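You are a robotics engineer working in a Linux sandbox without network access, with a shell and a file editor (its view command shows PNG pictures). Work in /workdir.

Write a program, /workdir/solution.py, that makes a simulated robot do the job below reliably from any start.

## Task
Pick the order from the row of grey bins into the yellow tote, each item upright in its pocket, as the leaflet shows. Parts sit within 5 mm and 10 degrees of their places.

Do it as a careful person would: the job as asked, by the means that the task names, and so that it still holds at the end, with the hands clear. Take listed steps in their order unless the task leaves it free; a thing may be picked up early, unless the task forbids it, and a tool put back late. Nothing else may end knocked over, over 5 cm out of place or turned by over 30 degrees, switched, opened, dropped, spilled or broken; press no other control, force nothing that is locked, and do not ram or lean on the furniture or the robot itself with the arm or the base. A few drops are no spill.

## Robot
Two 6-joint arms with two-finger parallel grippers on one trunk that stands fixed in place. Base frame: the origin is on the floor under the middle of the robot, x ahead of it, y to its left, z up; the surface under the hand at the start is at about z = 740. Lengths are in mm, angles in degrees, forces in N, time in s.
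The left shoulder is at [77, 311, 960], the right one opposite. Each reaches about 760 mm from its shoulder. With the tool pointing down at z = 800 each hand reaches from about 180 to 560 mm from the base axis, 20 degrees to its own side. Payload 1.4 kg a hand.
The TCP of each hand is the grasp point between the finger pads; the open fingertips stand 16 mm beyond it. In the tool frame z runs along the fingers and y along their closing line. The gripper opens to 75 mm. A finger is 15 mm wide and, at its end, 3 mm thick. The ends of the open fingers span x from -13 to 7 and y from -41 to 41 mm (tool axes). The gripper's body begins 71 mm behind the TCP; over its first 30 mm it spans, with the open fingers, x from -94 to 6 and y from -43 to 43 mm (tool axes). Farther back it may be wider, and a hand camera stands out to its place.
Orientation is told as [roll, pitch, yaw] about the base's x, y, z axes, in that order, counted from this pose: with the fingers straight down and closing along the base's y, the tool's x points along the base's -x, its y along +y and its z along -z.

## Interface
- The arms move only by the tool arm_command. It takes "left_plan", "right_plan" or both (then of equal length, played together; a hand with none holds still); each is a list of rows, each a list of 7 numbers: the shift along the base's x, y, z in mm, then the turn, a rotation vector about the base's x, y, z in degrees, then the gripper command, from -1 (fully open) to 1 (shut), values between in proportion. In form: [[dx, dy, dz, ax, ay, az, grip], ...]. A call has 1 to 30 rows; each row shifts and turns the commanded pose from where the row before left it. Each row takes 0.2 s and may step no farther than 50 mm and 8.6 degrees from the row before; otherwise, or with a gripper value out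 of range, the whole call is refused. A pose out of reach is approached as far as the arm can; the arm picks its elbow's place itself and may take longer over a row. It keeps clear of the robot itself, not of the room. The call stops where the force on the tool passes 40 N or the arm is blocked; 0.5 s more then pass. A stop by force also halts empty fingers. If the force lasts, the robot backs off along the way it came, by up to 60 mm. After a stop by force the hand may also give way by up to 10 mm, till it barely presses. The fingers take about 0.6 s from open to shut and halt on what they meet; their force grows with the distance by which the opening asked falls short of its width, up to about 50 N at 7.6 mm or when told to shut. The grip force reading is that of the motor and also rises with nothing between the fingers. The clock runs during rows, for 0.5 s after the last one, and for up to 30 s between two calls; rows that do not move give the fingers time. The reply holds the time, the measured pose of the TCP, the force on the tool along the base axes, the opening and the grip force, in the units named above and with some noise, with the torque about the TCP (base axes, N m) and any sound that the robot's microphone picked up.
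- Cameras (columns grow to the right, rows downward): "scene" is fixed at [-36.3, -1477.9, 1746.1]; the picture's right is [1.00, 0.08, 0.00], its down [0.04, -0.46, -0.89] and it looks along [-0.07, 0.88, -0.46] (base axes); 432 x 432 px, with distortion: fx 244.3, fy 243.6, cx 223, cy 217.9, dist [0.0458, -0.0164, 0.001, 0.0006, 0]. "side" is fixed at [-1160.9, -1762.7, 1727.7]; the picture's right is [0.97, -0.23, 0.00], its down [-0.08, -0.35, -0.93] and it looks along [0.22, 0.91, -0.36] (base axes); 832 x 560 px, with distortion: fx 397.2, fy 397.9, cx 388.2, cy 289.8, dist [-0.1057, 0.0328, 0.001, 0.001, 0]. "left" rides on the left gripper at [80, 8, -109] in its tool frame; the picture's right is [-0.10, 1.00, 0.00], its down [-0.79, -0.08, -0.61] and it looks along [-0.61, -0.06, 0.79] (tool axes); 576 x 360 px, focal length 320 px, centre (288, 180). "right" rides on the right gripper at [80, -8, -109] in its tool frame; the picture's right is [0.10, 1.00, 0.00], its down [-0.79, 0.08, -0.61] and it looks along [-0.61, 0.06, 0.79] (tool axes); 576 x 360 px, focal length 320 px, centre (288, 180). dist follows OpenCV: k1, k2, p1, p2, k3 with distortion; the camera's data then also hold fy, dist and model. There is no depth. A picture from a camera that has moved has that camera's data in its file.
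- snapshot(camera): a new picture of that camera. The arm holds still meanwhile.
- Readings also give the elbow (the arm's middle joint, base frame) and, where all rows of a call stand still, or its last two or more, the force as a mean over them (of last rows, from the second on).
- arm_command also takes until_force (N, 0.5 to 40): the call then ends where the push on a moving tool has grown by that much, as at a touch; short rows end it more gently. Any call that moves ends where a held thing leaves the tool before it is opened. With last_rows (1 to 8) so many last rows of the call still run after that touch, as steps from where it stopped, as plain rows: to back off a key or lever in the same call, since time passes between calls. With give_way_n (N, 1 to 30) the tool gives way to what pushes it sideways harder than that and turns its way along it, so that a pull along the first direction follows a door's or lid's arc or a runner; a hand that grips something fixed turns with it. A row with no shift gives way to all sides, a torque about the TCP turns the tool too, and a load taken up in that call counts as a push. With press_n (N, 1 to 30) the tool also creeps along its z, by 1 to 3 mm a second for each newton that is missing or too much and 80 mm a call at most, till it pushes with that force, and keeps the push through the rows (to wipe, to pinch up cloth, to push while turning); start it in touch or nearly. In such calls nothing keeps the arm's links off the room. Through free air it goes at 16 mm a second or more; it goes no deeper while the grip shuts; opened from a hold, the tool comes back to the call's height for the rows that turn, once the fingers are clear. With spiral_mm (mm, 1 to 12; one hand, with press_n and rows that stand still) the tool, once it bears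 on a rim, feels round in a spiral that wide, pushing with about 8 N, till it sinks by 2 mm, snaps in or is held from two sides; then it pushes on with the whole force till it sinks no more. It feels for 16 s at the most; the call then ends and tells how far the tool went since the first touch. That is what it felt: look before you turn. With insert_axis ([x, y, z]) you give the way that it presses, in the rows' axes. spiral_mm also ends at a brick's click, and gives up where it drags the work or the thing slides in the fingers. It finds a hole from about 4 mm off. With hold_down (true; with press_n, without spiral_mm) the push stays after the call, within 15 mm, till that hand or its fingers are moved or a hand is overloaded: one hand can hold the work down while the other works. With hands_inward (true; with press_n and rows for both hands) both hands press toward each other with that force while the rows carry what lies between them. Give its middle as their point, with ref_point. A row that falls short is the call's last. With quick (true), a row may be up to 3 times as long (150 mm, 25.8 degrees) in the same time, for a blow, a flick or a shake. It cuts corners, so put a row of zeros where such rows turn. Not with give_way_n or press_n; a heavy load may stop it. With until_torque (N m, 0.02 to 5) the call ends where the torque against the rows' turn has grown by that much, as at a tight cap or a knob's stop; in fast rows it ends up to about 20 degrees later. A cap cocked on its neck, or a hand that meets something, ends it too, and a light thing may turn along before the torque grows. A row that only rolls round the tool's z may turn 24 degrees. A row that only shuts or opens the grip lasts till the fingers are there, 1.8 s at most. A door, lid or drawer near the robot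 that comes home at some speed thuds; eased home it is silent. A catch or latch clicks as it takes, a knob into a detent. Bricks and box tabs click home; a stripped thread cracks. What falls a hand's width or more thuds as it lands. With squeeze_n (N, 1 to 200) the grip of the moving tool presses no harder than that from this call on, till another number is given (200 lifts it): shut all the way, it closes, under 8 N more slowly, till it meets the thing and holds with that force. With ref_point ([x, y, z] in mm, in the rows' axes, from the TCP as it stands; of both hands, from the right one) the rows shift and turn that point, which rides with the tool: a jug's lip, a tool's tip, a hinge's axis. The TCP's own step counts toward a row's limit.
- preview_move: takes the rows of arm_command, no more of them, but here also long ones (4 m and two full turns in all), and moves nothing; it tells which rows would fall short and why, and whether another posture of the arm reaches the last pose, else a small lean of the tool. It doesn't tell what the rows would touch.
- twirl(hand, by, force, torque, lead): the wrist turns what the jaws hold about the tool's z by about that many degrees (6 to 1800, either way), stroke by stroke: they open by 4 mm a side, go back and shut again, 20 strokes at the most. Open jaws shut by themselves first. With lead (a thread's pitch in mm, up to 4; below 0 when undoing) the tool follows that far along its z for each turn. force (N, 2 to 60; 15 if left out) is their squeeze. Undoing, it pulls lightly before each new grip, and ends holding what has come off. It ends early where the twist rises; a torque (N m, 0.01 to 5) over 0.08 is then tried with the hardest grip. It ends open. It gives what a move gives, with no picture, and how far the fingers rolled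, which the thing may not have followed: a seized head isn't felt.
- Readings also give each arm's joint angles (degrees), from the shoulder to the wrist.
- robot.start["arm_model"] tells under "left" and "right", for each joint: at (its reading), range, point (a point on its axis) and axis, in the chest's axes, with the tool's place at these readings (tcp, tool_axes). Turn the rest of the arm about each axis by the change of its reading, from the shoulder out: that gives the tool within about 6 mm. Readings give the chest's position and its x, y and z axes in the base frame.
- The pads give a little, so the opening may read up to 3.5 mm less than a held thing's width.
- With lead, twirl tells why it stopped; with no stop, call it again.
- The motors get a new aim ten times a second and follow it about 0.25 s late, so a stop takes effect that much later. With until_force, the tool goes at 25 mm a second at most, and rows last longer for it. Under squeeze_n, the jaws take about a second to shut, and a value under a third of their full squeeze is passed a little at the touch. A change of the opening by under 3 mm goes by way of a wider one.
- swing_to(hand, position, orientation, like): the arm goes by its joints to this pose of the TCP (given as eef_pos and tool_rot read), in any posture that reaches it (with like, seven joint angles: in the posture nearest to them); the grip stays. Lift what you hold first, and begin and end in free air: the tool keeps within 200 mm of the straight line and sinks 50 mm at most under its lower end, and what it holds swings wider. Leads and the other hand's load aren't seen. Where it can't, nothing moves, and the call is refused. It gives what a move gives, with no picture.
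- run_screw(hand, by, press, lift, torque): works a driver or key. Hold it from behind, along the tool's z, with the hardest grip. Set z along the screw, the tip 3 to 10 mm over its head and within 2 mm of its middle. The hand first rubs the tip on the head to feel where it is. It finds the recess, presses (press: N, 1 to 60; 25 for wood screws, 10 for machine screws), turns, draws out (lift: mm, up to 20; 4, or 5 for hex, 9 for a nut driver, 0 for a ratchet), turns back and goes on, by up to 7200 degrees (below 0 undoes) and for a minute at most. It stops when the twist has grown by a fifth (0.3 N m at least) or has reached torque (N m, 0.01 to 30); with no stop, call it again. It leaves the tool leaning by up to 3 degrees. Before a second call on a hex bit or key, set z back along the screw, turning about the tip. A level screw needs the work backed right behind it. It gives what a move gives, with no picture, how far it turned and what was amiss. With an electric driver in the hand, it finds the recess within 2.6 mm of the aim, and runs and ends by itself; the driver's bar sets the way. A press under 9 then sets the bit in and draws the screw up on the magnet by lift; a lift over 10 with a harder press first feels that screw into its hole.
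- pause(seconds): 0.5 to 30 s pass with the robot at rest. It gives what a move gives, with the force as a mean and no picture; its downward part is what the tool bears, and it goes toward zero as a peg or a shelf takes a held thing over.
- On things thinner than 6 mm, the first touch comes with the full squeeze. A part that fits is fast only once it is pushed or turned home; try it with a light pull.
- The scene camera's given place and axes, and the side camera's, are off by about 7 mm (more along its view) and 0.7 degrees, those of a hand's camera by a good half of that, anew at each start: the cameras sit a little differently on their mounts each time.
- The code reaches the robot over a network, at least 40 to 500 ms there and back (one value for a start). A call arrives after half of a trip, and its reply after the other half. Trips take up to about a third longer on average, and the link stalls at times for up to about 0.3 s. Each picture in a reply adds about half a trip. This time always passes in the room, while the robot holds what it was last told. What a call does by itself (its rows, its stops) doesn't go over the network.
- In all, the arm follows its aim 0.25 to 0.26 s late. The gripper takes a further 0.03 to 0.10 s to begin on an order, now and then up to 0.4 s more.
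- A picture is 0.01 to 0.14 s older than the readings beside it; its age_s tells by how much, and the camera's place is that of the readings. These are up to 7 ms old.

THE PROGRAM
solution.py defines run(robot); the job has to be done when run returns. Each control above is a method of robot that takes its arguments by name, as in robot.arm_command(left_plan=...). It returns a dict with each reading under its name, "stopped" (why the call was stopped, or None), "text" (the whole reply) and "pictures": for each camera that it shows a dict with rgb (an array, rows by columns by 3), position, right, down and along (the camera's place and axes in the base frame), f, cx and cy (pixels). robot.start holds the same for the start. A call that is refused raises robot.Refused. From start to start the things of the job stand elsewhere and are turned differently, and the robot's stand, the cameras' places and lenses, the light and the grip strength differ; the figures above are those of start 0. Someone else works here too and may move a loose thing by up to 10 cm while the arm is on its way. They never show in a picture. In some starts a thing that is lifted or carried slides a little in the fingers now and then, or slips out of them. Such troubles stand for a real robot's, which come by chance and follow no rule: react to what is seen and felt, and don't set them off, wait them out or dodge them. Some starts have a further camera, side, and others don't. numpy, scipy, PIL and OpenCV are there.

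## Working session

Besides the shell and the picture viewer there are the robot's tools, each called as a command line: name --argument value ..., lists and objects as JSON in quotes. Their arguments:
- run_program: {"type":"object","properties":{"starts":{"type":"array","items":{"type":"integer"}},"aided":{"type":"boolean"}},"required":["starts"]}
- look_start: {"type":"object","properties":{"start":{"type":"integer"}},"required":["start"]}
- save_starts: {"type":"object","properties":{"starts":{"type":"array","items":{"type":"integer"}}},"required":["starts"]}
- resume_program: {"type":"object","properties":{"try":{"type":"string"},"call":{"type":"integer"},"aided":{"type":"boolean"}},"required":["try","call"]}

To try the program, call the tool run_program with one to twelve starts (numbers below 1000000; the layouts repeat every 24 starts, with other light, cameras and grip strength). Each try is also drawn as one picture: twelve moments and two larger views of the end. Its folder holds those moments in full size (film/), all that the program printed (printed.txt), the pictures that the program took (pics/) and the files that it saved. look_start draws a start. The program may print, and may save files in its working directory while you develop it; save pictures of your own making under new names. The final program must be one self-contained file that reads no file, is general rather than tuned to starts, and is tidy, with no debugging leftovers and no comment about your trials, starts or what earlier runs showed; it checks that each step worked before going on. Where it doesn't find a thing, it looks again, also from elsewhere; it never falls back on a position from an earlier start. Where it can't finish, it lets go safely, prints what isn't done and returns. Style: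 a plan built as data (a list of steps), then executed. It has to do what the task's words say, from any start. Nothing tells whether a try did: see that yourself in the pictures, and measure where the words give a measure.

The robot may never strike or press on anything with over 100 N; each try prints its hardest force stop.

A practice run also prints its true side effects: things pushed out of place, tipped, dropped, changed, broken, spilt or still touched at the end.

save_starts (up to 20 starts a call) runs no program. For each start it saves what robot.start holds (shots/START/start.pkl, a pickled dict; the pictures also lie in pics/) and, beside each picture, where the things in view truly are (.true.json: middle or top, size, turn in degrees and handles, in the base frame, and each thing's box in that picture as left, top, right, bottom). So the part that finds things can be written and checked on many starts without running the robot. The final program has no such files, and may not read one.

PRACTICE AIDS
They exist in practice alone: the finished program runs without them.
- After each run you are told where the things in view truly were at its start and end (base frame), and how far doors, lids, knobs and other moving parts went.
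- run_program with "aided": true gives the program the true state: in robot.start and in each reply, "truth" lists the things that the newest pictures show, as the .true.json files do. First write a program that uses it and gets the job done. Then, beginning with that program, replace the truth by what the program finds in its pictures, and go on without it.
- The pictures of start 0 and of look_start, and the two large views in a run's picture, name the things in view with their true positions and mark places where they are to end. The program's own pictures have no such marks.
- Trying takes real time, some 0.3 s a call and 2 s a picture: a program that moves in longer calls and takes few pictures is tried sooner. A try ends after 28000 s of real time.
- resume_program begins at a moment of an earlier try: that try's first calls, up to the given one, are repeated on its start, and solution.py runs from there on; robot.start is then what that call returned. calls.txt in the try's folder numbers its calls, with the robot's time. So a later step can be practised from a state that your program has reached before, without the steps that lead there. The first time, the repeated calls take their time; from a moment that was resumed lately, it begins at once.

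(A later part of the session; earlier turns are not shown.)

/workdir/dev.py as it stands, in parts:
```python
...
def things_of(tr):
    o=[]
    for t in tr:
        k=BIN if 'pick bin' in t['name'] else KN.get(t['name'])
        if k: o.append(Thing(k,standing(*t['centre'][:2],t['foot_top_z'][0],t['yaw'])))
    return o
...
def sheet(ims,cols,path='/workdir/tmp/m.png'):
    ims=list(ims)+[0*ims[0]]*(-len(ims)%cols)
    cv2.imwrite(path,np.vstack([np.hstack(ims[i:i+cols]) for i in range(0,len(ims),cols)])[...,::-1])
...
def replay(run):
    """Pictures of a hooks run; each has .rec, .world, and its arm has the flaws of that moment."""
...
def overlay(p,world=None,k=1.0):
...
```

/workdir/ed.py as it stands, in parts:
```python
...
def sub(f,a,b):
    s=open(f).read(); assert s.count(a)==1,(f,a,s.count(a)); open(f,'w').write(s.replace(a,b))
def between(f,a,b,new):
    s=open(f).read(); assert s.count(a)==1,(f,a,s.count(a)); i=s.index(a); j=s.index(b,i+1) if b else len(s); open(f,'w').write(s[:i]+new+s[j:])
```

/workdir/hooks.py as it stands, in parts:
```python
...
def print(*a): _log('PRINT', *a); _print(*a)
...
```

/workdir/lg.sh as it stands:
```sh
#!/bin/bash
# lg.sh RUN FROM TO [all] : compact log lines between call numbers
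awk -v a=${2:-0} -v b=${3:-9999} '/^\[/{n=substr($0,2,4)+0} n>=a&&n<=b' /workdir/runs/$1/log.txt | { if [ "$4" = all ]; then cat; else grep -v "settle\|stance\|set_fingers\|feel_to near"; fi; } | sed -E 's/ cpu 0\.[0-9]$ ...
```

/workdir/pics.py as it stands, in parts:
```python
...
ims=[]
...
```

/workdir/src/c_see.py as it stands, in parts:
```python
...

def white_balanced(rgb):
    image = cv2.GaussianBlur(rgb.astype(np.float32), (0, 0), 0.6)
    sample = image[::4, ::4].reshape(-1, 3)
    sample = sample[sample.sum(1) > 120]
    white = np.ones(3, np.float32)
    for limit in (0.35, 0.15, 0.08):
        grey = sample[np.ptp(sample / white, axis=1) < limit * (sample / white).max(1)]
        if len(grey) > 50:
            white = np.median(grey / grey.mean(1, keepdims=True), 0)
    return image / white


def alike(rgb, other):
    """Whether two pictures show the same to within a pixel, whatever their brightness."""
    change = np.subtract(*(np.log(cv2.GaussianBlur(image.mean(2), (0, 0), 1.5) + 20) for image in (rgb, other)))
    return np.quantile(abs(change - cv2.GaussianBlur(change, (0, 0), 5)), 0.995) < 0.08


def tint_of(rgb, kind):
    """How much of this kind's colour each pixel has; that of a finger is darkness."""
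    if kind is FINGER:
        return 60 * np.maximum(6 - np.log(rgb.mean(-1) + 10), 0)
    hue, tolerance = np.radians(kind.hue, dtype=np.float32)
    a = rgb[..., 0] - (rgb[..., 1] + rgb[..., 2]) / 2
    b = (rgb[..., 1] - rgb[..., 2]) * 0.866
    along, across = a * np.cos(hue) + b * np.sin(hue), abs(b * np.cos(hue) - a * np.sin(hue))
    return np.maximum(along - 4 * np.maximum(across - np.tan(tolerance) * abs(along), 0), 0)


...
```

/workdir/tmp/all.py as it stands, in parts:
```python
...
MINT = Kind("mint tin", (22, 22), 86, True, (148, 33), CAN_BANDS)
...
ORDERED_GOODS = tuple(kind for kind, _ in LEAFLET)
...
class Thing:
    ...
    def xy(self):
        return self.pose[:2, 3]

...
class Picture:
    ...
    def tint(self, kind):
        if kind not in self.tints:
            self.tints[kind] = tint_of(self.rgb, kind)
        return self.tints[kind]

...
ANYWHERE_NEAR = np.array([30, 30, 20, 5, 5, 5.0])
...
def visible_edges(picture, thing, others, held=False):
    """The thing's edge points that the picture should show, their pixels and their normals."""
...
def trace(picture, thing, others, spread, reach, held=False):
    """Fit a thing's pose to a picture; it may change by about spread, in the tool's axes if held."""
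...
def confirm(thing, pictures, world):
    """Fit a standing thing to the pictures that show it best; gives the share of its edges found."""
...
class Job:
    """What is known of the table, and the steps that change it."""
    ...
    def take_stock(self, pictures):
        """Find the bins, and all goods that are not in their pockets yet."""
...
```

```bash
cd /workdir && sed -n 291,610p src/e_job.py; cat hooks.py; cat t89.py; cat dev.py
```

```text
        """The thing for the next pocket, such that the rest of its kind have good ways too."""
        things = self.loose(kind)
        pockets = self.empty_pockets(kind)[:len(things)]
        if len(things) == 1:
            return things[0], pockets[0]
        costs = np.array([[min(self.routes(thing, pocket).min(), 1e3) for thing in things] for pocket in pockets])
        costs[0] *= 1.5
        return things[linear_sum_assignment(costs)[1][0]], pockets[0]

    def choose_grip(self, thing, pocket):
        """The arm and the grip to take a thing with, and whether they bring it into the pocket."""
        costs = self.routes(thing, pocket)
        if not np.isfinite(costs.min()):
            raise Failure(f"there is no way to bring the {thing.kind.name} into its pocket")
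        staged, arm, grip = np.unravel_index(costs.argmin(), costs.shape)
        return self.arms[arm], grips_for(thing.kind, thing.fallen)[grip], not staged

    # ----- Bringing the pockets within reach -----

    def outside(self, box):
        return [thing for thing in self.world if not stands_in(thing, box)]

    def room_to_pull(self, box):
        """How much farther the tote or a bin may come toward the robot."""
        ways = np.arange(0.0, MOST_PULL, 1.0)
        rims = carry(shift(-ways) @ box.pose, outline(box.kind, 5.0)[0] + 30 * UP)
        gaps = np.min([solid_distance(thing, rims).min(1) for thing in self.outside(box)], 0)
        home = self.homes[np.linalg.norm(self.homes - box.xy, axis=1).argmin()]
        allowed = np.linalg.norm(box.xy - np.outer(ways, (1, 0)) - home, axis=1) < MOST_PULL
        return ways[np.append(allowed & ((gaps > 4) | (gaps > gaps[0])), False)[1:].argmin()]

    def hook_for(self, arm, box, way, places, depth):
        """A stance with the shut fingers just inside the near wall, at one of these places along it."""
        frame = standing(*box.xy, TABLE + box.kind.height - depth, wrap(box.yaw + 90, 180))
        along, twist, lean = np.reshape(np.meshgrid(places, np.arange(-30, 46, 15), np.arange(0, 46, 2)), (3, -1))
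        inside = HOOK_PLAY + depth * np.tan(np.radians(lean)) + BIN_WALL - box.kind.half[1]
        tools = (frame @ tool_pose(inside, along * arm.side, 0.0, -twist * arm.side, lean)
                 @ shift(-FINGER_FRONT, 0.0, -FINGER_Z[0]))
        costs = [pose_costs(arm, shift(-part) @ tools, 0.0, self.outside(box) if part else self.without(box))
                 for part in np.linspace(0, way, 4)]
        costs = np.max(costs, 0) + lean / 15 + abs(along - np.mean(places)) / 30
        return Stance(costs.min(), tools[costs.argmin()], 0.0, 0.0)

    def pull(self, box):
        """Pull the tote with both hands, or a bin with one; tells whether there was a way to."""
        way = self.room_to_pull(box)
        if box is self.tote:
            arms, places, depth = self.arms, np.arange(100, 161, 10), TOTE.height - FOAM_TOP
        else:
            arms, places, depth = [self.nearer_arm(box.xy)], np.arange(-40, 41, 5), 18.0
        hooks = [self.hook_for(arm, box, way, places, depth) for arm in arms]
        if way < 5 or any(np.isinf(hook.cost) for hook in hooks):
            return False
        self.park(self.arms)
        for arm, hook in zip(arms, hooks):
            arm.opening = hook.opening
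            arm.travel(shift(z=HOVER + depth) @ hook.tool)
            arm.settle(shift(z=depth + 6) @ hook.tool)
            if arm.feel_to(shift(z=-2.0) @ hook.tool) > 10:
                raise Failure(f"the fingers did not get into the {box.kind.name}")
        goals = [shift(-way - HOOK_PLAY) @ arm.pose for arm in arms]
        for _ in range(2):
            play(arms, [arm.line(goal) for arm, goal in zip(arms, goals)], until_force=TOUCHES[-1])
        for offset in (shift(6.0, 0.0, 3.0), shift(z=HOVER)):
            play(arms, [arm.line(offset @ arm.pose) for arm in arms])
        if box is self.tote:
            self.place_tote(shift(-0.7 * way) @ box.pose)
            self.look_at_tote(self.nearer_arm(box.xy))
        else:
            self.look_again()
        return True

    def ease_reach(self):
        """While some pocket is hard to get at, draw a bin that is in the way, or the tote, nearer."""
        for _ in range(5):
            hardest = self.hardest_pocket(self.world)
            if hardest < EASY_REACH:
                return
            in_the_way = [box for box in self.loose(BIN) if self.hardest_pocket(self.outside(box)) < hardest - 2]
            if not any(self.pull(box) for box in [*in_the_way, self.tote]):
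                return

    # ----- Handling the goods -----

    def aim_at(self, arm, thing, tool):
        """Hover over a stance at a thing until the pictures agree; gives the thing's pose as seen."""
        seen, relative = thing.pose, inverse(thing.pose) @ tool
        height = max(tool[2, 3] + HOVER, middle_of(thing)[2, 3] + thing.kind.height / 2 + 24)
        arm.travel(at_height(tool, height))
        for _ in range(3):
            fit = trace(arm.look(), Thing(thing.kind, seen), self.without(thing), AS_AIMED, 20)
            if fit.match < 0.35 or np.linalg.norm(fit.pose[:2, 3] - thing.xy) > 14:
                break
            before, seen = seen, fit.pose if thing.fallen else standing(*fit.pose[:3, 3], yaw_of(fit.pose))
            arm.settle(at_height(seen @ relative, height), 1.5)
            if np.linalg.norm(seen[:2, 3] - before[:2, 3]) < 4:
                return seen
        raise Failure(f"the {thing.kind.name} is not where it was seen")

    def take(self, arm, thing, grip):
        kind, others = thing.kind, self.without(thing)
        hold, width = hold_of(kind, grip), width_in(kind, grip)
        plan = stance(arm, kind, thing.pose, hold, width, others, TAKE_OR_PRISE)
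        self.make_way_for(arm)
        arm.rise()
        arm.opening = plan.opening
        arm.misgivings.append(plan.tool)
        goal = self.aim_at(arm, thing, plan.tool) @ inverse(thing.pose) @ plan.tool
        if arm.feel_to(goal) > 7.0:
            raise Failure(f"the hand met something on its way to the {kind.name}")
        arm.settle(goal, 1.2)
        arm.set_fingers(0.0)
        if not -4.0 < arm.reading("width") - width < 0.5:
            arm.set_fingers(plan.opening)
            raise Failure(f"the fingers did not close on the {kind.name}")
        arm.misgivings.pop()
        thing.pose = goal @ inverse(hold)
        hold = hold @ inverse(nudge(six_of(inverse(arm.pose) @ goal) * (1, 0, 1, 0, 1, 0)))
        arm.load = Load(thing, hold, width)
        self.world.remove(thing)
        arm.rise()

    def bring_over(self, arm, manners, poses, costs=0.0):
        """Hold the load above the best of these poses, planning anew if it slides.

        Gives the stance and a picture from there, or None if this hold doesn't allow any.
        """
        load = arm.load
        for _ in range(4 if len(poses) else 0):
            plans = stances(arm, load.thing.kind, poses, load.hold[None], load.width, self.world, manners)
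            totals = plans.cost[:, 0] + costs
            if not np.isfinite(totals.min()):
                break
            plan = Stance(*(part[totals.argmin(), 0] for part in plans))
            target = plan.tool @ inverse(load.hold)
            arm.travel(at_height(plan.tool, CARRY_HEIGHT))
            if self.has_slid(arm, arm.look()):
                continue
            left = arm.feel_to(shift(z=HOVER + 4 - plan.rise) @ target @ load.hold)
            picture = arm.look()
            if self.has_slid(arm, picture):
                continue
            if left > 10:
                raise Failure(f"the {load.thing.kind.name} met something on its way down")
            return plan._replace(tool=target @ load.hold), picture
        return None

    def let_go(self, arm, opening):
        """Open the fingers and draw back a little; gives the thing, where it was left."""
        load, arm.load = arm.load, None
        thing = load.thing
        thing.pose = arm.pose @ inverse(load.hold)
        thing.fallen = tilt_of(thing.pose) > 25
        if not thing.fallen:
            thing.pose = grounded(thing, self.world)
        self.world.append(thing)
        arm.set_fingers(opening)
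        return thing

    def stand_aside(self, arm, pocket):
        """Put the load on a free spot, from which it can go on to the pocket if possible.

        What the hold doesn't allow to stand up is laid so that another grip does.
        """
        kind = arm.load.thing.kind
        arrival = (self.bring_over(arm, SET_DOWN, *self.standing_spots(kind, pocket, self.world))
                   or self.bring_over(arm, SET_DOWN, free_spots(kind, self.surface, self.world))
                   or self.bring_over(arm, SET_DOWN, *self.lying_spots(kind, self.world)))
        if not arrival:
            raise Failure(f"there is no free spot for the {kind.name}")
        plan, _ = arrival
        arm.settle(shift(z=14.0) @ plan.tool, 1.5)
        if arm.feel_to(shift(z=-4.0) @ plan.tool) > 14.0:
            arm.misgivings.append(plan.tool)
            raise Failure(f"the {kind.name} met something as it was put down")
        self.let_go(arm, plan.opening)
        arm.rise()

    def lower_into(self, arm, plan, picture, short):
        """Lower the load from above a pocket; tells whether it went in.

        A leaning hand gives way outward where the load meets the rim, so it stays a little short.
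        """
        inward = plan.tool[:3, 2] * (-1, -1, 0)
        seat, tote = inverse(self.tote.pose) @ shift(*(short * inward)) @ plan.tool, self.tote
        for looks_left in (1, 0):
            fit = trace(picture, tote, self.in_the_way(picture), CLOSE_BY, 8)
            if fit.match < 0.4 and len(visible_edges(picture, tote, self.in_the_way(picture))[0]) > 50:
                return False
            before, tote = tote, Thing(TOTE, fit.pose if fit.match > 0.7 else tote.pose)
            goal = tote.pose @ seat
            arm.settle(shift(z=HOVER - 4 - plan.rise) @ goal)
            if apart(before.pose @ seat, goal) < 4 or not looks_left:
                break
            picture = arm.look()
        depth = FOAM_TOP - POCKET_FLOOR - plan.rise
        arm.feel_to(shift(z=depth - 9.0) @ goal)
        for back in (2.0, 0.0, 0.0):
            arm.feel_to(shift(*(back * inward)) @ at_height(arm.pose, max(arm.pose[2, 3] - 12.0, goal[2, 3] - 1.5)))
            miss = (arm.pose - goal)[:3, 3]
            if np.hypot(*miss[:2]) > 6.5 or np.linalg.norm(six_of(inverse(goal) @ arm.pose)[3:]) > 2.2:
                return False
            if miss[2] < 4.0:
                break
        return miss[2] < 0.25 * depth + 2.0

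    def insert(self, arm, pocket):
        """Put the load into the pocket; gives the thing, or None if this grip doesn't do."""
        for attempt, short in enumerate((1.3, 3.5, 0.0)):
            if attempt:
                self.look_at_tote(arm)
            arrival = self.bring_over(arm, INSERT, pocket_pose(self.tote.pose, pocket)[None])
            if not arrival:
                break
            if self.lower_into(arm, *arrival, short):
                thing = self.let_go(arm, arrival[0].opening)
                thing.pose, thing.pocket = pocket_pose(self.tote.pose, pocket), pocket
                return thing
            arm.misgivings.append(arrival[0].tool)
        return None

    def check_pocket(self, arm, thing):
        """See from above that a thing stands in its pocket."""
        if self.sits_right(thing, self.look_at_tote(arm)):
            return
        for twist in (25.0, -25.0):
            arm.travel(arm.view_of(thing.pose[:3, 3] + 70 * UP, twist, 10.0))
            if self.sits_right(thing, arm.look()):
                return
        self.world.remove(thing)
        raise Failure(f"the {thing.kind.name} does not stand in its pocket")

    def fill(self, kind, count):
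        """Bring goods of a kind into their pockets till so many are there; the grip may change on the way."""
        for _ in range(5):
            if not self.loose(kind) and self.pocketed(kind) < count:
                self.look_again()
            if self.pocketed(kind) >= count:
                return
            if not self.loose(kind):
                raise Failure(f"no {kind.name} is to be seen")
            thing, pocket = self.choose_thing(kind)
            self.find_again(thing)
            arm, grip, direct = self.choose_grip(thing, pocket)
            self.take(arm, thing, grip)
            if direct and self.insert(arm, pocket):
                return self.check_pocket(arm, thing)
            self.stand_aside(arm, pocket)
        raise Failure(f"the {kind.name} does not get into its pocket")

    def free_hands(self):
        """Put down whatever is held: on a free spot, or failing that where it was taken."""
        for arm in self.arms:
            try:
                if arm.load:
                    self.stand_aside(arm, self.empty_pockets(arm.load.thing.kind)[0])
            except Failure as trouble:
                print(trouble)
            if arm.load:
                tool = arm.load.thing.pose @ arm.load.hold
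                arm.travel(at_height(tool, CARRY_HEIGHT))
                arm.feel_to(shift(z=-4.0) @ tool)
                self.let_go(arm, min(arm.load.width + SET_DOWN[0].play, FULL_OPENING))
            arm.rise()

    def recover(self):
        """After some trouble, free the hands and see how things stand now."""
        self.free_hands()
        if self.world:
            self.look_again()

    def clear_hands(self):
        self.free_hands()
        self.park(self.arms)


Step = namedtuple("Step", "text action arguments")
LAST_STEP = Step("take the hands clear", Job.clear_hands, ())


def build_plan():
    plan = [Step("find the tote and the goods", Job.get_bearings, ()),
            Step("count the goods", Job.count_goods, ()),
            Step("have the pockets within reach", Job.ease_reach, ())]
    for kind, pockets in LEAFLET:
        plan += [Step(f"put {kind.name} {count} into its pocket", Job.fill, (kind, count))
                 for count in range(1, len(pockets) + 1)]
    return plan


def carry_out(robot, job, step):
    """Try a step a few times; tells whether it worked."""
    for attempt in range(TRIES):
        try:
            if attempt:
                job.recover()
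            step.action(job, *step.arguments)
            return True
        except (Failure, robot.Refused) as trouble:
            print(f"{step.text}: {trouble}")
    return False


def run(robot):
    job, plan = Job(robot), build_plan()
    while plan and carry_out(robot, job, plan[0]):
        plan.pop(0)
    if not carry_out(robot, job, LAST_STEP):
        plan.append(LAST_STEP)
    for step in plan:
        print(f"Not done: {step.text}")


# ===== development hooks (not part of the final program) =====
import pickle as _pk, time as _time, traceback as _tb, sys as _sys
np.set_printoptions(precision=1, suppress=True, linewidth=200)
_LOG = []; _REC = []; _ST = {'truth': {}, 'n': 0, 'pic': 0, 'clock': 0}
def _log(*a): _LOG.append(f"[{_ST['n']:3d} {_ST['clock']:5.0f}] " + ' '.join(str(x) for x in a))
class _Robot:
    def __init__(s, r): s.r = r; s.start = r.start; s.Refused = r.Refused
    def arm_command(s, **k):
        _ST['n'] += 1
        o = s.r.arm_command(**k); _ST['clock'] = o.get('clock', 0)
        extra = [l for l in o['text'].split('\n') if not l.startswith(('left_', 'right_', 'clock', 'chest')) and 'allow a turn' not in l]
        if extra or o['stopped']: _log('   reply', (o['stopped'] or str(extra))[:150])
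        return o
    def snapshot(s, **k):
        _ST['n'] += 1; _ST['file'] = _ST.get('file', -1) + 1; o = s.r.snapshot(**k); _ST['last_truth'] = o.get('truth'); return o
_look = Arm.look
def _look2(s):
    n0 = _ST['n']; p = _look(s)
    if _ST['n'] > n0 + 2: _log('  shots', _ST['n'] - n0)
    _ST['pic'] += 1; p.number = _ST['pic']; p.truth = _ST['last_truth']
    _REC.append(dict(n=p.number, file=_ST['file'], call=_ST['n'], arm=s.name, joints=p.joints, flaws=s.flaws.copy(), opening=p.opening, truth=p.truth, fits=[],
                     hold=s.load and (s.load.thing.kind.name, s.load.hold.copy()), world=[(t.kind.name, t.pose.copy(), t.pocket) for t in _ST['job'].world], fallen=[t.fallen for t in _ST['job'].world]))
    return p
Arm.look = _look2
_trace = trace
def trace(picture, thing, others, spread, reach, held=False):
    pivot = picture.tool if held else None; f = _trace(picture, thing, others, spread, reach, held); who = _sys._getframe(1).f_code.co_name
    if not who.startswith(('<list', 'confirm', 'sight_f', 'fit_from', '<gen', 'calibrate_on', 'trace_j', 'find_f', 'fit_f')):
        pv = shift(*thing.pose[:3, 3]) if pivot is None else pivot
        ch = six_of(inverse(pv) @ f.pose @ inverse(thing.pose) @ pv)
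        _log('  trace', who, 'pic', picture.number, thing.kind.name[:7], f'match {f.match:.2f}', 'n', len(f.sighting.points) if f.sighting else 0, 'change', ch, 'at', f.pose[:3, 3])
        _REC[picture.number - 1]['fits'].append((who, thing.kind.name, thing.pose.copy(), f.pose.copy(), f.match, pivot is not None, thing.pocket))
    return f
def _wrap(cls, name, before=None, after=None):
    if not hasattr(cls, name): return
    fn = getattr(cls, name)
    def w(s, *a, **k):
        if before: _log(name, *before(s, *a, **k))
        t = _time.process_time(); r = fn(s, *a, **k)
        if after: _log(name, *after(s, r, *a, **k), f'cpu {_time.process_time()-t:.1f}')
        return r
    setattr(cls, name, w)
def _things(w): return ' '.join(f"{t.kind.name[:3]}{'/FALLEN%.0f' % tilt_of(t.pose) if t.fallen else ''}({t.xy[0]:.0f},{t.xy[1]:.0f},{t.yaw:.0f}|{getattr(t,'score',0):.2f})" for t in w)
_err = lambda arm, g: (arm.name[0], 'miss', (arm.pose - g)[:3, 3], six_of(inverse(g) @ arm.pose)[3:], 'F', arm.reading('wrist_force'), 'q', arm.read_joints(arm.read_pose()).round(0))
_wrap(Job, 'take_stock', after=lambda s, r, *a: (_things(s.world),))
_wrap(Job, 'get_bearings', after=lambda s, r: ('\n', *(str(a.flaws.round(2).tolist()) + '\n' for a in s.arms)))
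_calibrate = calibrate
def calibrate(arms, tote, sightings, fingers):
    _calibrate(arms, tote, sightings, fingers)
    _log('calibrate', len(fingers), ' '.join(f"{s.picture.number}:{np.median(abs(misses(s, inverse(s.picture.camera) @ tote.pose))):.1f}" for s in sightings), tote.xy)
_wrap(Job, 'find_again', after=lambda s, r, t: (_things([t]), middle_of(t)[:3, 3], t.pose[:3, 2] * 10))
_wrap(Job, 'choose_thing', after=lambda s, r, k: (_things(r[:1]), r[1]))
_wrap(Job, 'fill', before=lambda s, k, *a: ('=========', k.name, *a))
_wrap(Job, 'refresh', after=lambda s, r, *a: (_things(r), 'loose', sum(len(s.loose(k)) for k in ORDERED_GOODS)))
_wrap(Job, 'hardest_pocket', after=lambda s, r, o: (len(o), round(r, 1)))
_wrap(Job, 'hook_for', after=lambda s, r, a, b, w, *k: (b.kind.name, b.xy, w, _plan(a, r, s.without(b))))
_wrap(Job, 'lower_into', after=lambda s, r, *a: (r,))
_wrap(Job, 'bring_over', after=lambda s, r, arm, purpose, p, *a: (len(purpose), len(p), round(float(tilt_of(p[0]))), r and _plan(arm, r[0], s.world)))
_wrap(Job, 'choose_grip', after=lambda s, r, t, p: (p, r[0].name, *r[1:]))
_wrap(Job, 'stand_aside', after=lambda s, r, *a: (_things(s.world[-1:]),))
_wrap(Job, 'insert', after=lambda s, r, *a: (bool(r),))
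_wrap(Arm, 'settle', after=lambda s, r, g, *a: _err(s, g))
_wrap(Arm, 'feel_to', after=lambda s, r, g, *a, **k: ('near' if r < 4 else f'SHORT {r:.0f}', *_err(s, g)))
_wrap(Arm, 'set_fingers', after=lambda s, r, o: (s.name[0], o, s.reading('width'), s.reading('finger_force')))
def _plan(arm, r, obstacles):
    return f"cost {r.cost:.1f} open {r.opening} rise {r.rise} {r.tool[:3, 3]} hd {yaw_of(r.tool @ turn(1, 180)):.0f} lean {180 - tilt_of(r.tool):.0f} clear {clearance(arm, r.tool[None], r.opening, obstacles)} room {arm.joint_room(r.tool):.1f}"
_stance = stance
def stance(*a):
    r = _stance(*a); _log('  stance', _plan(a[0], r, a[5])); return r
_fit_fallen = fit_fallen
def fit_fallen(*a):
    m, t = _fit_fallen(*a); _log('  fit_fallen', f'{m:.2f}', middle_of(t)[:3, 3], t.pose[:3, 2] * 10); return m, t
_trace_held = trace_held
def trace_held(picture, thing, others):
    f = _trace_held(picture, thing, others); c = six_of(inverse(thing.pose) @ f.pose)
    _log('  SLID' if np.linalg.norm(c[:3]) > 7 or np.linalg.norm(c[3:]) > 6 else '  held', 'pic', picture.number, f'match {f.match:.2f} tilt {tilt_of(thing.pose):.0f}', c)
    _REC[picture.number - 1]['fits'].append(('check_load', thing.kind.name, thing.pose, f.pose, f.match, True, None))
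    return f
_init = Job.__init__
def _init2(s, robot): _init(s, robot); _ST['job'] = s
Job.__init__ = _init2
_print = print
def print(*a): _log('PRINT', *a); _print(*a)
_run = run
def run(robot):
    try: _run(_Robot(robot))
    except Exception: _log(_tb.format_exc()); _print(_tb.format_exc()[-600:])
    finally:
        _log('end cpu', _time.process_time())
        open('log.txt', 'w').write('\n'.join(_LOG) + '\n')
        _pk.dump(dict(rec=_REC, mounts={a.name: a.mount for a in _ST['job'].arms}, flaws={a.name: a.flaws for a in _ST['job'].arms}), open('rec.pkl', 'wb'))
# colour maps under variants
import dev
from dev import *
def wb(rgb,black):
    image = cv2.GaussianBlur(rgb.astype(np.float32), (0, 0), 0.6)
    s = image[::4, ::4].reshape(-1, 3)
    if black:
        dark=np.median(s[s.sum(1)<=np.quantile(s.sum(1),.08)],0); image=image-dark; s=s-dark
    s = s[s.sum(1) > 120]; white = np.ones(3, np.float32)
    for limit in (0.35, 0.15, 0.08):
        grey = s[np.ptp(s / white, axis=1) < limit * (s / white).max(1)]
        if len(grey) > 50: white = np.median(grey / grey.mean(1, keepdims=True), 0)
    return np.maximum(image / white+(dark.mean() if black else 0),0)
def tint(rgb, kind, slack):
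    hue, tolerance = np.radians(kind.hue, dtype=np.float32)
    a = rgb[..., 0] - (rgb[..., 1] + rgb[..., 2]) / 2; b = (rgb[..., 1] - rgb[..., 2]) * 0.866
    along, across = a * np.cos(hue) + b * np.sin(hue), abs(b * np.cos(hue) - a * np.sin(hue))
    return np.maximum(along - 4 * np.maximum(across - np.tan(tolerance) * abs(along) - slack, 0), 0)
if __name__=='__main__':
    ims=[]
    for run,n in (('026_start40',59),('026_start24',62),('026_start44',60),('022_start35',70),('026_start39',28),('028_start65',60)):
        g=replay(run); col=[]
        for black,slack in((0,0),(0,5),(1,2.5)):
            dev.white_balanced=lambda r:wb(r,black); p=g(n); k,h=p.rec['hold']; T_=tint(p.rgb,KN[k],slack)
            col.append(np.repeat(np.clip(np.sqrt(T_)*45,0,255).astype('u1')[...,None],3,2)[::-1,::-1][90:290,170:390])
        ims.append(np.vstack([np.clip(p.rgb*2,0,255).astype('u1')[::-1,::-1][90:290,170:390]]+col))
    sheet(ims,6)
import pickle,sys,time,itertools,glob
_src=''.join(open(f).read() for f in sorted(glob.glob('/workdir/src/[a-z]_*.py')))
open('/workdir/tmp/all.py','w').write(_src)
exec(compile(_src,'/workdir/tmp/all.py','exec'))
np.set_printoptions(linewidth=220,suppress=True,precision=1)
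cv2.setNumThreads(1)
T=pickle.load(open('/workdir/tmp/truth.pkl','rb'))
KN={k.name:k for k in(VITAMIN,LIGHTS,MINT,CRAYON,*OTHER_GOODS)}; KN['order tote']=TOTE
def things_of(tr):
    o=[]
    for t in tr:
        k=BIN if 'pick bin' in t['name'] else KN.get(t['name'])
        if k: o.append(Thing(k,standing(*t['centre'][:2],t['foot_top_z'][0],t['yaw'])))
    return o
class R: pass
def load(run):
    s=int(run.split('start')[1]); r=R(); r.start=pickle.load(open(f'shots/{s}/start.pkl','rb')); arms=[Arm(r,'left'),Arm(r,'right')]
    L=pickle.load(open(f'runs/{run}/log.pkl','rb')); P=[]
    for i,l in enumerate(L):
        if l['kind']=='snap':
            arm=arms[l['hand']=='right']; arm.reply=L[i-1]; P.append(Picture(arm,l['pictures'][l['hand']]))
    return arms,P,things_of(T[s])
def show(p,thing,world,fit,held=False,size=300):
    t=Thing(thing.kind,fit.pose,thing.pocket); pts,px,n=visible_edges(p,t,[w for w in world if w is not thing],held)
    if not len(px): px=p.project(np.array([[0,0,0.],[0,0,86]]),inverse(p.camera)@t.pose)
    c=(px.min(0)+px.max(0))/2; k=size/(np.ptp(px,axis=0).max()+30); M=np.array([[-k,0,size/2+k*c[0]],[0,-k,size/2+k*c[1]]])
    im=cv2.warpAffine(np.clip(p.rgb*1.3,0,255).astype('u1'),M,(size,size),flags=cv2.INTER_CUBIC)
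    for q in px: cv2.circle(im,tuple((M@[*q,1]).round().astype(int).tolist()),1,(255,0,255),-1)
    if fit.sighting:
        for q in fit.sighting.found: cv2.circle(im,tuple((M@[*q,1]).round().astype(int).tolist()),1,(0,255,255),-1)
    cv2.putText(im,f'{fit.match:.2f}',(3,15),0,.5,(255,255,255)); return im
def sheet(ims,cols,path='/workdir/tmp/m.png'):
    ims=list(ims)+[0*ims[0]]*(-len(ims)%cols)
    cv2.imwrite(path,np.vstack([np.hstack(ims[i:i+cols]) for i in range(0,len(ims),cols)])[...,::-1])
import json
def replay(run):
    """Pictures of a hooks run; each has .rec, .world, and its arm has the flaws of that moment."""
    import copy
    d=pickle.load(open(f'/workdir/runs/{run}/rec.pkl','rb')); s=int(run.split('start')[1])
    r=R(); r.start=pickle.load(open('/workdir/shots/0/start.pkl','rb'))
    fs=[f for f in sorted(glob.glob(f'/workdir/runs/{run}/pics/*.png')) if not f.split('/')[-1].startswith('000')]
    arms={n:Arm(r,n) for n in('left','right')}
    for n,a in arms.items(): a.mount=d['mounts'][n]; a.flaws=d['flaws'][n].copy()
    if int(run[:3])<=21:
        for a in arms.values():
            q=ADJUSTED_AT*(-a.side,1,1,1,1,1); f=a.flaws
            f[10:13]=(nudge(f[FOOT])@forward_kinematics(q+a.joint_errors(q,f))-forward_kinematics(q))[:3,3]
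    def get(n):
        rec=d['rec'][n-1]; f=fs[rec.get('file',n-1)]; j=json.load(open(f[:-4]+'.json')); j['rgb']=cv2.imread(f)[...,::-1]
        p=Picture(arms[rec['arm']],j); p.joints=rec['joints']; p.opening=rec['opening']; p.rec=rec; p.number=n
        p.world=[Thing(BIN if k=="bin" else TOTE if k=="tote" else KN[k],pose,pk,fl) for (k,pose,pk),fl in zip(rec["world"],rec.get("fallen",[False]*99))]
        return p
    get.d=d; get.arms=arms
    return get
def overlay(p,world=None,k=1.0):
    im=np.ascontiguousarray(np.clip(p.rgb*1.3,0,255).astype('u1'))
    for t in world or p.world:
        pts=outline(t.kind,4.0)[0]+t.kind.height*UP; v=inverse(p.camera)@t.pose
        pts=pts[carry(v,pts)[:,2]>20]
        for q in p.project(pts,v):
            if abs(q).max()<2000: cv2.circle(im,tuple(q.round().astype(int).tolist()),1,(255,0,255),-1)
    im=im[::-1,::-1].copy(); cv2.putText(im,str(p.number),(4,16),0,.55,(255,255,0),2)
    return cv2.resize(im,None,fx=k,fy=k,interpolation=cv2.INTER_AREA)
```

```bash
cd /workdir && ls runs | tail -32 | tr '\n' ' ' && cat t90.py && cat judge.py | head -40
```

```text
022_start1 022_start12 022_start26 022_start31 022_start33 022_start35 022_start38 022_start5 023_start12 024_start12 025_start12 026_start24 026_start27 026_start28 026_start39 026_start40 026_start43 026_start44 026_start46 026_start47 026_start57 027_start43 027_start44 027_start46 027_start49 027_start50 027_start53 027_start54 027_start56 027_start57 027_start65 028_start65 # in-hand robustness: variant (black,slack); unperturbed and with a simulated slide
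import dev,t89
from dev import *
if sys.argv[1]!='src':
    black,slack=map(float,sys.argv[1].split(',')); dev.white_balanced=lambda r:t89.wb(r,black); dev.tint_of=lambda r,k:t89.tint(r,k,slack)
rows=[]; rng=np.random.default_rng(0)
for run in sorted(r.split('/')[1] for a in sys.argv[2:] for r in glob.glob(f'runs/{a}_*/rec.pkl')):
    g=replay(run)
    for rec in g.d['rec']:
        if not rec['hold'] or not any(f[0]=='check_load' for f in rec['fits']): continue
        p=g(rec['n']); k,h=rec['hold']; t=Thing(KN[k],p.tool@inverse(h)); tr=[x for x in rec['truth'] if x['name']==k]
        if not tr: continue
        tr=min(tr,key=lambda x:np.linalg.norm(np.array(x['centre'])-middle_of(t)[:3,3])); F=turn(2,yaw_of(p.tool@turn(1,180)))[:3,:3]
        if np.linalg.norm(np.array(tr['centre'])-middle_of(t)[:3,3])>30: continue
        e=lambda f:(f.match,*((middle_of(Thing(t.kind,f.pose))[:3,3]-tr['centre'])@F),tilt_of(f.pose)-tr['tilt'])
        f=trace_held(p,t,p.world); o=[e(f)]; a,d=rng.choice([-1,1])*rng.uniform(0,18),rng.uniform(5,14)
        if rec['n']%3==0:
            tool=p.tool; P=shift(z=d)@tool@turn(1,a)@inverse(tool)@t.pose; o.append(e(trace_held(p,Thing(t.kind,P),p.world)))
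        rows.append((run,rec['n'],k,o))
np.set_printoptions(precision=2)
bad=lambda o:np.linalg.norm(o[1:4])>8 or abs(o[4])>5
for k in sorted({r[2] for r in rows}):
    a=np.array([r[3][0] for r in rows if r[2]==k]); b=[r[3][1] for r in rows if r[2]==k and len(r[3])>1]
    print(k[:5],len(a),'match',np.quantile(a[:,0],[0,.05,.25,.5]),'mean',a[:,1:].mean(0),'rms',np.sqrt((a[:,1:]**2).mean(0)),'bad',sum(map(bad,a)),'| slides',len(b),'bad',sum(map(bad,b)),'low',sum(x[0]<.5 for x in b))
for r in rows:
    for i,o in enumerate(r[3]):
        if bad(o) or o[0]<.5: print('  ',r[0],r[1],r[2][:4],'slide'*i,np.array(o))
# judge.py NNN : one summary per try of that run number
import sys,glob,re,pickle,numpy as np
for d in sorted(glob.glob(f'/workdir/runs/{sys.argv[1]}_*'),key=lambda s:int(s.split('start')[1])):
    try: L=open(d+'/log.txt').read()
    except Exception: print(d,'no log'); continue
    ls=L.split('\n'); rec=pickle.load(open(d+'/rec.pkl','rb'))['rec']
    print('==',d.split('/')[-1],ls[-2][:30],'in',L.count('insert True'),'asides',L.count('] stand_aside'),'shots',L.count('  shots'),'short',L.count('SHORT'),'stops',L.count('stopped in row'))
    for l in ls:
        if 'PRINT' in l or 'Error' in l or 'insert False' in l or 'out of reach' in l: print('  ',l[:160])
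    known=[]
    for r in rec:
        for t in r['truth'] or []:
            c=np.array(t['centre'])
            if not any(k[0]==t['name'] and np.linalg.norm(k[1]-c)<2.5 for k in known):
                if r['n']>20 and any(k[0]==t['name'] for k in known) and (c[2]<800 or 'bin' in t['name'] or not r['hold']) and not(t['foot_top_z'][0]==746) and 'leaflet' not in t['name'] and abs(c[1])<700: print('   moved: pic',r['n'],'call',r['call'],'hold' if r['hold'] else '',t['name'],c.round().tolist(),t['yaw'],'tilt',t['tilt'])
                known.append((t['name'],c))
```

```bash
cd /workdir && cat > t91.py <<'EOF'
# survey detection and tote fits under a colour variant
import dev,t89
from dev import *
if sys.argv[1]!='src':
    black,slack=map(float,sys.argv[1].split(',')); dev.white_balanced=lambda r:t89.wb(r,black); dev.tint_of=lambda r,k:t89.tint(r,k,slack)
for run in sorted(r.split('/')[1] for a in sys.argv[2:] for r in glob.glob(f'runs/{a}_*/rec.pkl')):
    g=replay(run); P=[g(n) for n in range(1,13)]
    truth={}
    for p in P:
        for t in p.rec['truth'] or []: truth[(t['name'],round(t['centre'][0]/5),round(t['centre'][1]/5))]=t
    TR=things_of(truth.values())
    first=[r for r in g.d['rec'] if r['world']][0]; tote=g(first['n']).world[0]
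    job=Job.__new__(Job); job.tote=tote; job.world=[]
    job.take_stock(P)
    errs=[];extra=[]
    for t in job.world:
        c=[u for u in TR if u.kind is t.kind and np.linalg.norm(u.xy-t.xy)<20]
        if not c: extra.append((t.kind.name,t.xy.round(),t.fallen))
        elif t.kind in ORDERED_GOODS: errs.append((np.linalg.norm(c[0].xy-t.xy),confirm(t,P,job.world)))
    miss=[(u.kind.name,u.xy.round()) for u in TR if not any(u.kind is t.kind and np.linalg.norm(u.xy-t.xy)<20 for t in job.world)]
    tf=[trace(g(n),tote,[],ANYWHERE_NEAR,25).match for n in range(13,21)]
    e=np.array(errs)
    print(run,len(e),'err %.1f %.1f'%(e[:,0].mean(),e[:,0].max()),'match %.2f %.2f'%(e[:,1].mean(),e[:,1].min()),'tote %.2f %.2f'%(np.mean(tf),min(tf)),extra,miss,flush=True)
EOF
(OMP_NUM_THREADS=1 timeout 560 python3 t91.py src 026 027 > tmp/a.txt 2>&1 &) ; OMP_NUM_THREADS=1 timeout 560 python3 t91.py 1,2.5 026 027 > tmp/b.txt 2>&1; sleep 5; cat tmp/a.txt; echo; cat tmp/b.txt
```

```text
026_start24 10 err 1.0 2.0 match 0.76 0.50 tote 0.97 0.92 [] []
026_start27 10 err 1.5 2.2 match 0.79 0.61 tote 0.96 0.81 [] []
026_start28 10 err 1.3 2.5 match 0.78 0.64 tote 0.98 0.96 [] []
026_start39 10 err 1.0 2.3 match 0.76 0.57 tote 0.98 0.97 [] []
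026_start40 10 err 1.1 1.6 match 0.70 0.43 tote 0.96 0.90 [] []
026_start43 10 err 2.4 3.8 match 0.74 0.52 tote 0.97 0.93 [] []
026_start44 10 err 2.1 3.0 match 0.70 0.52 tote 0.95 0.85 [] []
026_start46 10 err 1.8 4.2 match 0.73 0.55 tote 0.97 0.91 [] []
026_start47 10 err 1.1 2.5 match 0.80 0.70 tote 0.99 0.97 [] []
026_start57 10 err 0.9 1.4 match 0.75 0.61 tote 0.97 0.85 [] []
027_start43 10 err 2.9 7.7 match 0.73 0.47 tote 0.98 0.93 [] []
027_start44 10 err 2.1 3.0 match 0.71 0.62 tote 0.95 0.85 [] []
027_start46 10 err 1.4 3.2 match 0.71 0.51 tote 0.97 0.93 [] []
027_start49 10 err 1.5 2.8 match 0.76 0.64 tote 0.93 0.68 [('tote', array([645., 145.]), False)] [('tote', array([667., 143.]))]
027_start50 10 err 2.2 4.1 match 0.79 0.62 tote 0.96 0.84 [] []
027_start53 10 err 1.6 4.6 match 0.82 0.65 tote 0.98 0.94 [] []
027_start54 10 err 1.8 2.7 match 0.79 0.56 tote 0.84 0.51 [('tote', array([633., -35.]), False)] [('tote', array([661., -34.]))]
027_start56 10 err 1.3 2.9 match 0.76 0.68 tote 0.84 0.51 [('tote', array([687.,  25.]), False)] [('tote', array([714.,  25.]))]
027_start57 10 err 1.0 1.8 match 0.76 0.64 tote 0.97 0.85 [] []
027_start65 10 err 0.7 1.6 match 0.82 0.72 tote 0.76 0.38 [('tote', array([686., -27.]), False)] [('tote', array([715., -27.]))]

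026_start24 10 err 1.1 2.1 match 0.73 0.47 tote 0.96 0.94 [] []
026_start27 10 err 1.5 2.3 match 0.78 0.58 tote 0.96 0.81 [] []
026_start28 10 err 1.1 2.4 match 0.77 0.60 tote 0.98 0.94 [] []
026_start39 10 err 1.0 2.6 match 0.76 0.55 tote 0.95 0.91 [] []
026_start40 10 err 1.0 1.7 match 0.69 0.47 tote 0.96 0.90 [] []
026_start43 10 err 2.3 3.8 match 0.71 0.47 tote 0.97 0.93 [] []
026_start44 10 err 2.1 3.3 match 0.70 0.56 tote 0.94 0.81 [] []
026_start46 10 err 1.5 3.4 match 0.71 0.43 tote 0.97 0.93 [] []
026_start47 10 err 1.1 2.3 match 0.79 0.61 tote 0.99 0.96 [] []
026_start57 10 err 0.8 1.4 match 0.72 0.58 tote 0.96 0.85 [] []
027_start43 10 err 2.2 3.4 match 0.71 0.47 tote 0.97 0.93 [] []
027_start44 10 err 2.0 3.0 match 0.70 0.54 tote 0.93 0.81 [] []
027_start46 10 err 1.6 3.6 match 0.70 0.42 tote 0.97 0.92 [] []
027_start49 10 err 1.4 2.6 match 0.73 0.53 tote 0.93 0.65 [('tote', array([645., 145.]), False)] [('tote', array([667., 143.]))]
027_start50 10 err 2.1 4.0 match 0.78 0.62 tote 0.96 0.84 [] []
027_start53 10 err 1.5 4.6 match 0.80 0.59 tote 0.98 0.94 [] []
027_start54 10 err 1.5 2.8 match 0.76 0.58 tote 0.78 0.34 [('tote', array([633., -35.]), False)] [('tote', array([661., -34.]))]
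027_start56 10 err 1.3 2.2 match 0.75 0.64 tote 0.79 0.50 [('tote', array([687.,  25.]), False)] [('tote', array([714.,  25.]))]
027_start57 10 err 1.0 2.0 match 0.73 0.59 tote 0.96 0.85 [] []
027_start65 10 err 0.8 1.6 match 0.80 0.68 tote 0.72 0.19 [('tote', array([686., -27.]), False)] [('tote', array([715., -27.]))]
```

```bash
cd /workdir && python3 - <<'EOF'
from ed import *
between(C,'def white_balanced(rgb):','def alike(','''def white_balanced(rgb):
    """The picture with the colour cast taken out of both its blacks and its greys."""
    image = cv2.GaussianBlur(rgb.astype(np.float32), (0, 0), 0.6)
    pixels = image[::4, ::4].reshape(-1, 3)
    black = np.median(pixels[pixels.sum(1) <= np.quantile(pixels.sum(1), 0.08)], 0)
    pixels = pixels[(pixels - black).sum(1) > 120] - black
    white = np.ones(3, np.float32)
    for limit in (0.35, 0.15, 0.08):
        grey = pixels[np.ptp(pixels / white, axis=1) < limit * (pixels / white).max(1)]
        if len(grey) > 50:
            white = np.median(grey / grey.mean(1, keepdims=True), 0)
    return np.maximum((image - black) / white + black.mean(), 0)


''')
sub(C,"np.maximum(across - np.tan(tolerance) * abs(along), 0), 0)","np.maximum(across - np.tan(tolerance) * abs(along) - 2.5, 0), 0)")
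EOF
cat ed.py; sed -n 1,35p src/c_see.py; W=170 ./lg.sh 027_start53 300 410
```

```text
A,B,C,D,E='/workdir/src/a_base.py','/workdir/src/b_arm.py','/workdir/src/c_see.py','/workdir/src/d_plan.py','/workdir/src/e_job.py'
H='/workdir/hooks.py'
def sub(f,a,b):
    s=open(f).read(); assert s.count(a)==1,(f,a,s.count(a)); open(f,'w').write(s.replace(a,b))
def between(f,a,b,new):
    s=open(f).read(); assert s.count(a)==1,(f,a,s.count(a)); i=s.index(a); j=s.index(b,i+1) if b else len(s); open(f,'w').write(s[:i]+new+s[j:])


# ---------------------------------------------------------------------------------------------
# Pictures
# ---------------------------------------------------------------------------------------------

def white_balanced(rgb):
    """The picture with the colour cast taken out of both its blacks and its greys."""
    image = cv2.GaussianBlur(rgb.astype(np.float32), (0, 0), 0.6)
    pixels = image[::4, ::4].reshape(-1, 3)
    black = np.median(pixels[pixels.sum(1) <= np.quantile(pixels.sum(1), 0.08)], 0)
    pixels = pixels[(pixels - black).sum(1) > 120] - black
    white = np.ones(3, np.float32)
    for limit in (0.35, 0.15, 0.08):
        grey = pixels[np.ptp(pixels / white, axis=1) < limit * (pixels / white).max(1)]
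        if len(grey) > 50:
            white = np.median(grey / grey.mean(1, keepdims=True), 0)
    return np.maximum((image - black) / white + black.mean(), 0)


def alike(rgb, other):
    """Whether two pictures show the same to within a pixel, whatever their brightness."""
    change = np.subtract(*(np.log(cv2.GaussianBlur(image.mean(2), (0, 0), 1.5) + 20) for image in (rgb, other)))
    return np.quantile(abs(change - cv2.GaussianBlur(change, (0, 0), 5)), 0.995) < 0.08


def tint_of(rgb, kind):
    """How much of this kind's colour each pixel has; that of a finger is darkness."""
    if kind is FINGER:
        return 60 * np.maximum(6 - np.log(rgb.mean(-1) + 10), 0)
    hue, tolerance = np.radians(kind.hue, dtype=np.float32)
    a = rgb[..., 0] - (rgb[..., 1] + rgb[..., 2]) / 2
    b = (rgb[..., 1] - rgb[..., 2]) * 0.866
    along, across = a * np.cos(hue) + b * np.sin(hue), abs(b * np.cos(hue) - a * np.sin(hue))
    return np.maximum(along - 4 * np.maximum(across - np.tan(tolerance) * abs(along) - 2.5, 0), 0)
[301 440] trace aim_at pic 64 fairy l match 0.92 n 23 change [-4.2 -0.2 -1.7 -0. -0.1 0.1] at [367.2 155.4 742.3]
[305 442] trace aim_at pic 65 fairy l match 0.92 n 23 change [-0. 0. 0.4 0. 0. -0.1] at [367.2 155.4 742.7]
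[313 454] held pic 66 match 0.92 tilt 0 [2.3 -0.3 -3. -0.1 -0.6 0.1]
[316 459] held pic 67 match 0.94 tilt 0 [3.1 0. -1.6 -0. -1.4 0.2]
[316 459] bring_over 3 1 0 cost 0.8 open 53.0 rise 0.0 [649.1 -93.9 819.4] hd 8 lean 54 clear [9.] room 47.0
[316 459] trace lower_into pic 67 tote match 1.00 n 39 change [-1.9 -0.3 -0.5 0. -0. -0.] at [595.4 -31.9 739.6]
[321 465] feel_to SHORT 5 r miss [-0.8 -0.4 4.8] [-0. -0.6 0.1] F [1.1, -0.3, 1.5] q [22. 48. 83. -9. -11. 11.]
[323 468] lower_into True
[324 469] insert True
[328 474] trace find_tote pic 68 tote match 1.00 n 219 change [-0.9 1.7 -1.2 -0.2 0.1 0.2] at [596.4 -30. 738.8]
[328 474] trace sits_right pic 68 fairy l match 0.99 n 96 change [-0.2 -1.6 -2.3 -0.5 0.5 -0.1] at [648.6 -93.8 742.9]
[328 474] fill ========= mint tin 1
[328 474] choose_thing min(414,-135,-5|0.00) (0, 1) cpu 8.4
[331 485] refresh min(339,-61,1|0.00) min(414,-135,-5|0.00) loose 5
[331 485] find_again min(414,-135,-5|0.00) [414.3 -135.4 787.] [0. 0. 10.]
[331 485] choose_grip (0, 1) right Grip(lean=55, depth=18, quarter=0, short=0.0) True
[335 491] trace aim_at pic 70 mint ti match 0.00 n 0 change [0. 0. 0. 0. 0. 0.] at [414.3 -135.4 744.]
[335 491] PRINT put mint tin 1 into its pocket: the mint tin is not where it was seen
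[348 497] shots 10
[373 515] shots 8
[391 531] trace find_tote pic 83 tote match 0.97 n 220 change [0.9 -2.4 -1.4 -0.2 0.1 -0.3] at [597.3 -32.3 738.6]
[391 531] take_stock tot(597,-32,-82|0.00) vit(630,42,-82|0.00) vit(621,110,-82|0.00) vit(555,-38,-82|0.00) fai(659,-163,-82|0.00) fai(649,-95,-82|0.00) bin(378,-348,90|0
[391 531] fill ========= mint tin 1
[391 531] choose_thing min(406,-59,-2|0.00) (0, 1) cpu 8.0
[394 552] refresh min(413,-134,-4|0.00) min(338,-60,-2|0.00) min(406,-59,-6|0.00) loose 5
[394 552] find_again min(406,-59,-6|0.00) [405.8 -58.8 787.] [0. 0. 10.]
[394 552] choose_grip (0, 1) right Grip(lean=50, depth=18, quarter=0, short=0.0) True
[398 557] trace aim_at pic 85 mint ti match 0.00 n 0 change [-0. 0. 0. 0. 0. 0.] at [405.8 -58.8 744.]
[398 557] PRINT put mint tin 1 into its pocket: the mint tin is not where it was seen
```

```bash
cd /workdir && cat pics.py; python3 - <<'EOF'
import dev
from dev import *
g=replay('027_start53'); ims=[]
for n in (69,70,84,85,64):
    p=g(n); ims.append(overlay(p))
    for t in p.world:
        if t.kind is MINT: print(n,t.xy,len(visible_edges(p,t,p.world)[0]),len(visible_edges(p,t,[])[0]),len(visible_edges(p,t,[],True)[0]))
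sheet(ims,2)
EOF
W=170 ./lg.sh 027_start53 395 480 | grep -E "aim_at|choose_grip|stance"
```

```text
# pics.py RUN n1 n2 ... : the program's pictures (by picture number), turned upright
import sys,glob,cv2,numpy as np
fs=[f for f in sorted(glob.glob(f'/workdir/runs/{sys.argv[1]}/pics/*.png')) if not f.split('/')[-1].startswith('000')]
ims=[]
import pickle; rec=pickle.load(open(f'/workdir/runs/{sys.argv[1]}/rec.pkl','rb'))['rec']; fs=[fs[r.get('file',i)] for i,r in enumerate(rec)]
for n in sys.argv[2:]:
    im=cv2.convertScaleAbs(cv2.imread(fs[int(n)-1])[::-1,::-1].copy(),alpha=1.25); cv2.putText(im,n+' '+fs[int(n)-1].split('_')[-1][:-4],(4,16),0,.55,(0,255,255),2); ims.append(im)
c=2 if len(ims)>1 else 1
ims+=[0*ims[0]]*(-len(ims)%c)
cv2.imwrite('/workdir/tmp/m.png',np.vstack([np.hstack(ims[i:i+c]) for i in range(0,len(ims),c)]))
69 [338.3 -60.8] 116 116 116
69 [406.8 -59.5] 109 109 122
69 [ 414.3 -135.3] 109 109 109
70 [338.7 -60.7] 9 9 9
70 [406.8 -59.5] 57 62 62
70 [ 414.3 -135.4] 12 57 57
84 [ 414.3 -134.4] 83 83 83
84 [337.8 -60.1] 57 57 57
84 [406.3 -58.7] 107 107 107
85 [ 413.  -134.3] 55 55 55
85 [337.7 -59.9] 28 28 28
85 [405.8 -58.8] 20 59 59
64 [338.3 -60.8] 0 0 0
64 [406.8 -59.5] 0 0 0
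64 [ 414.3 -135.3] 0 0 0
[398 557] trace aim_at pic 85 mint ti match 0.00 n 0 change [-0. 0. 0. 0. 0. 0.] at [405.8 -58.8 744.]
[449 618] choose_grip (0, 1) right Grip(lean=50, depth=18, quarter=0, short=0.0) True
[453 623] trace aim_at pic 100 mint ti match 0.73 n 41 change [-0.7 1.3 -0.4 -0. -0.1 -0.2] at [336.8 -59.6 743.6]
```

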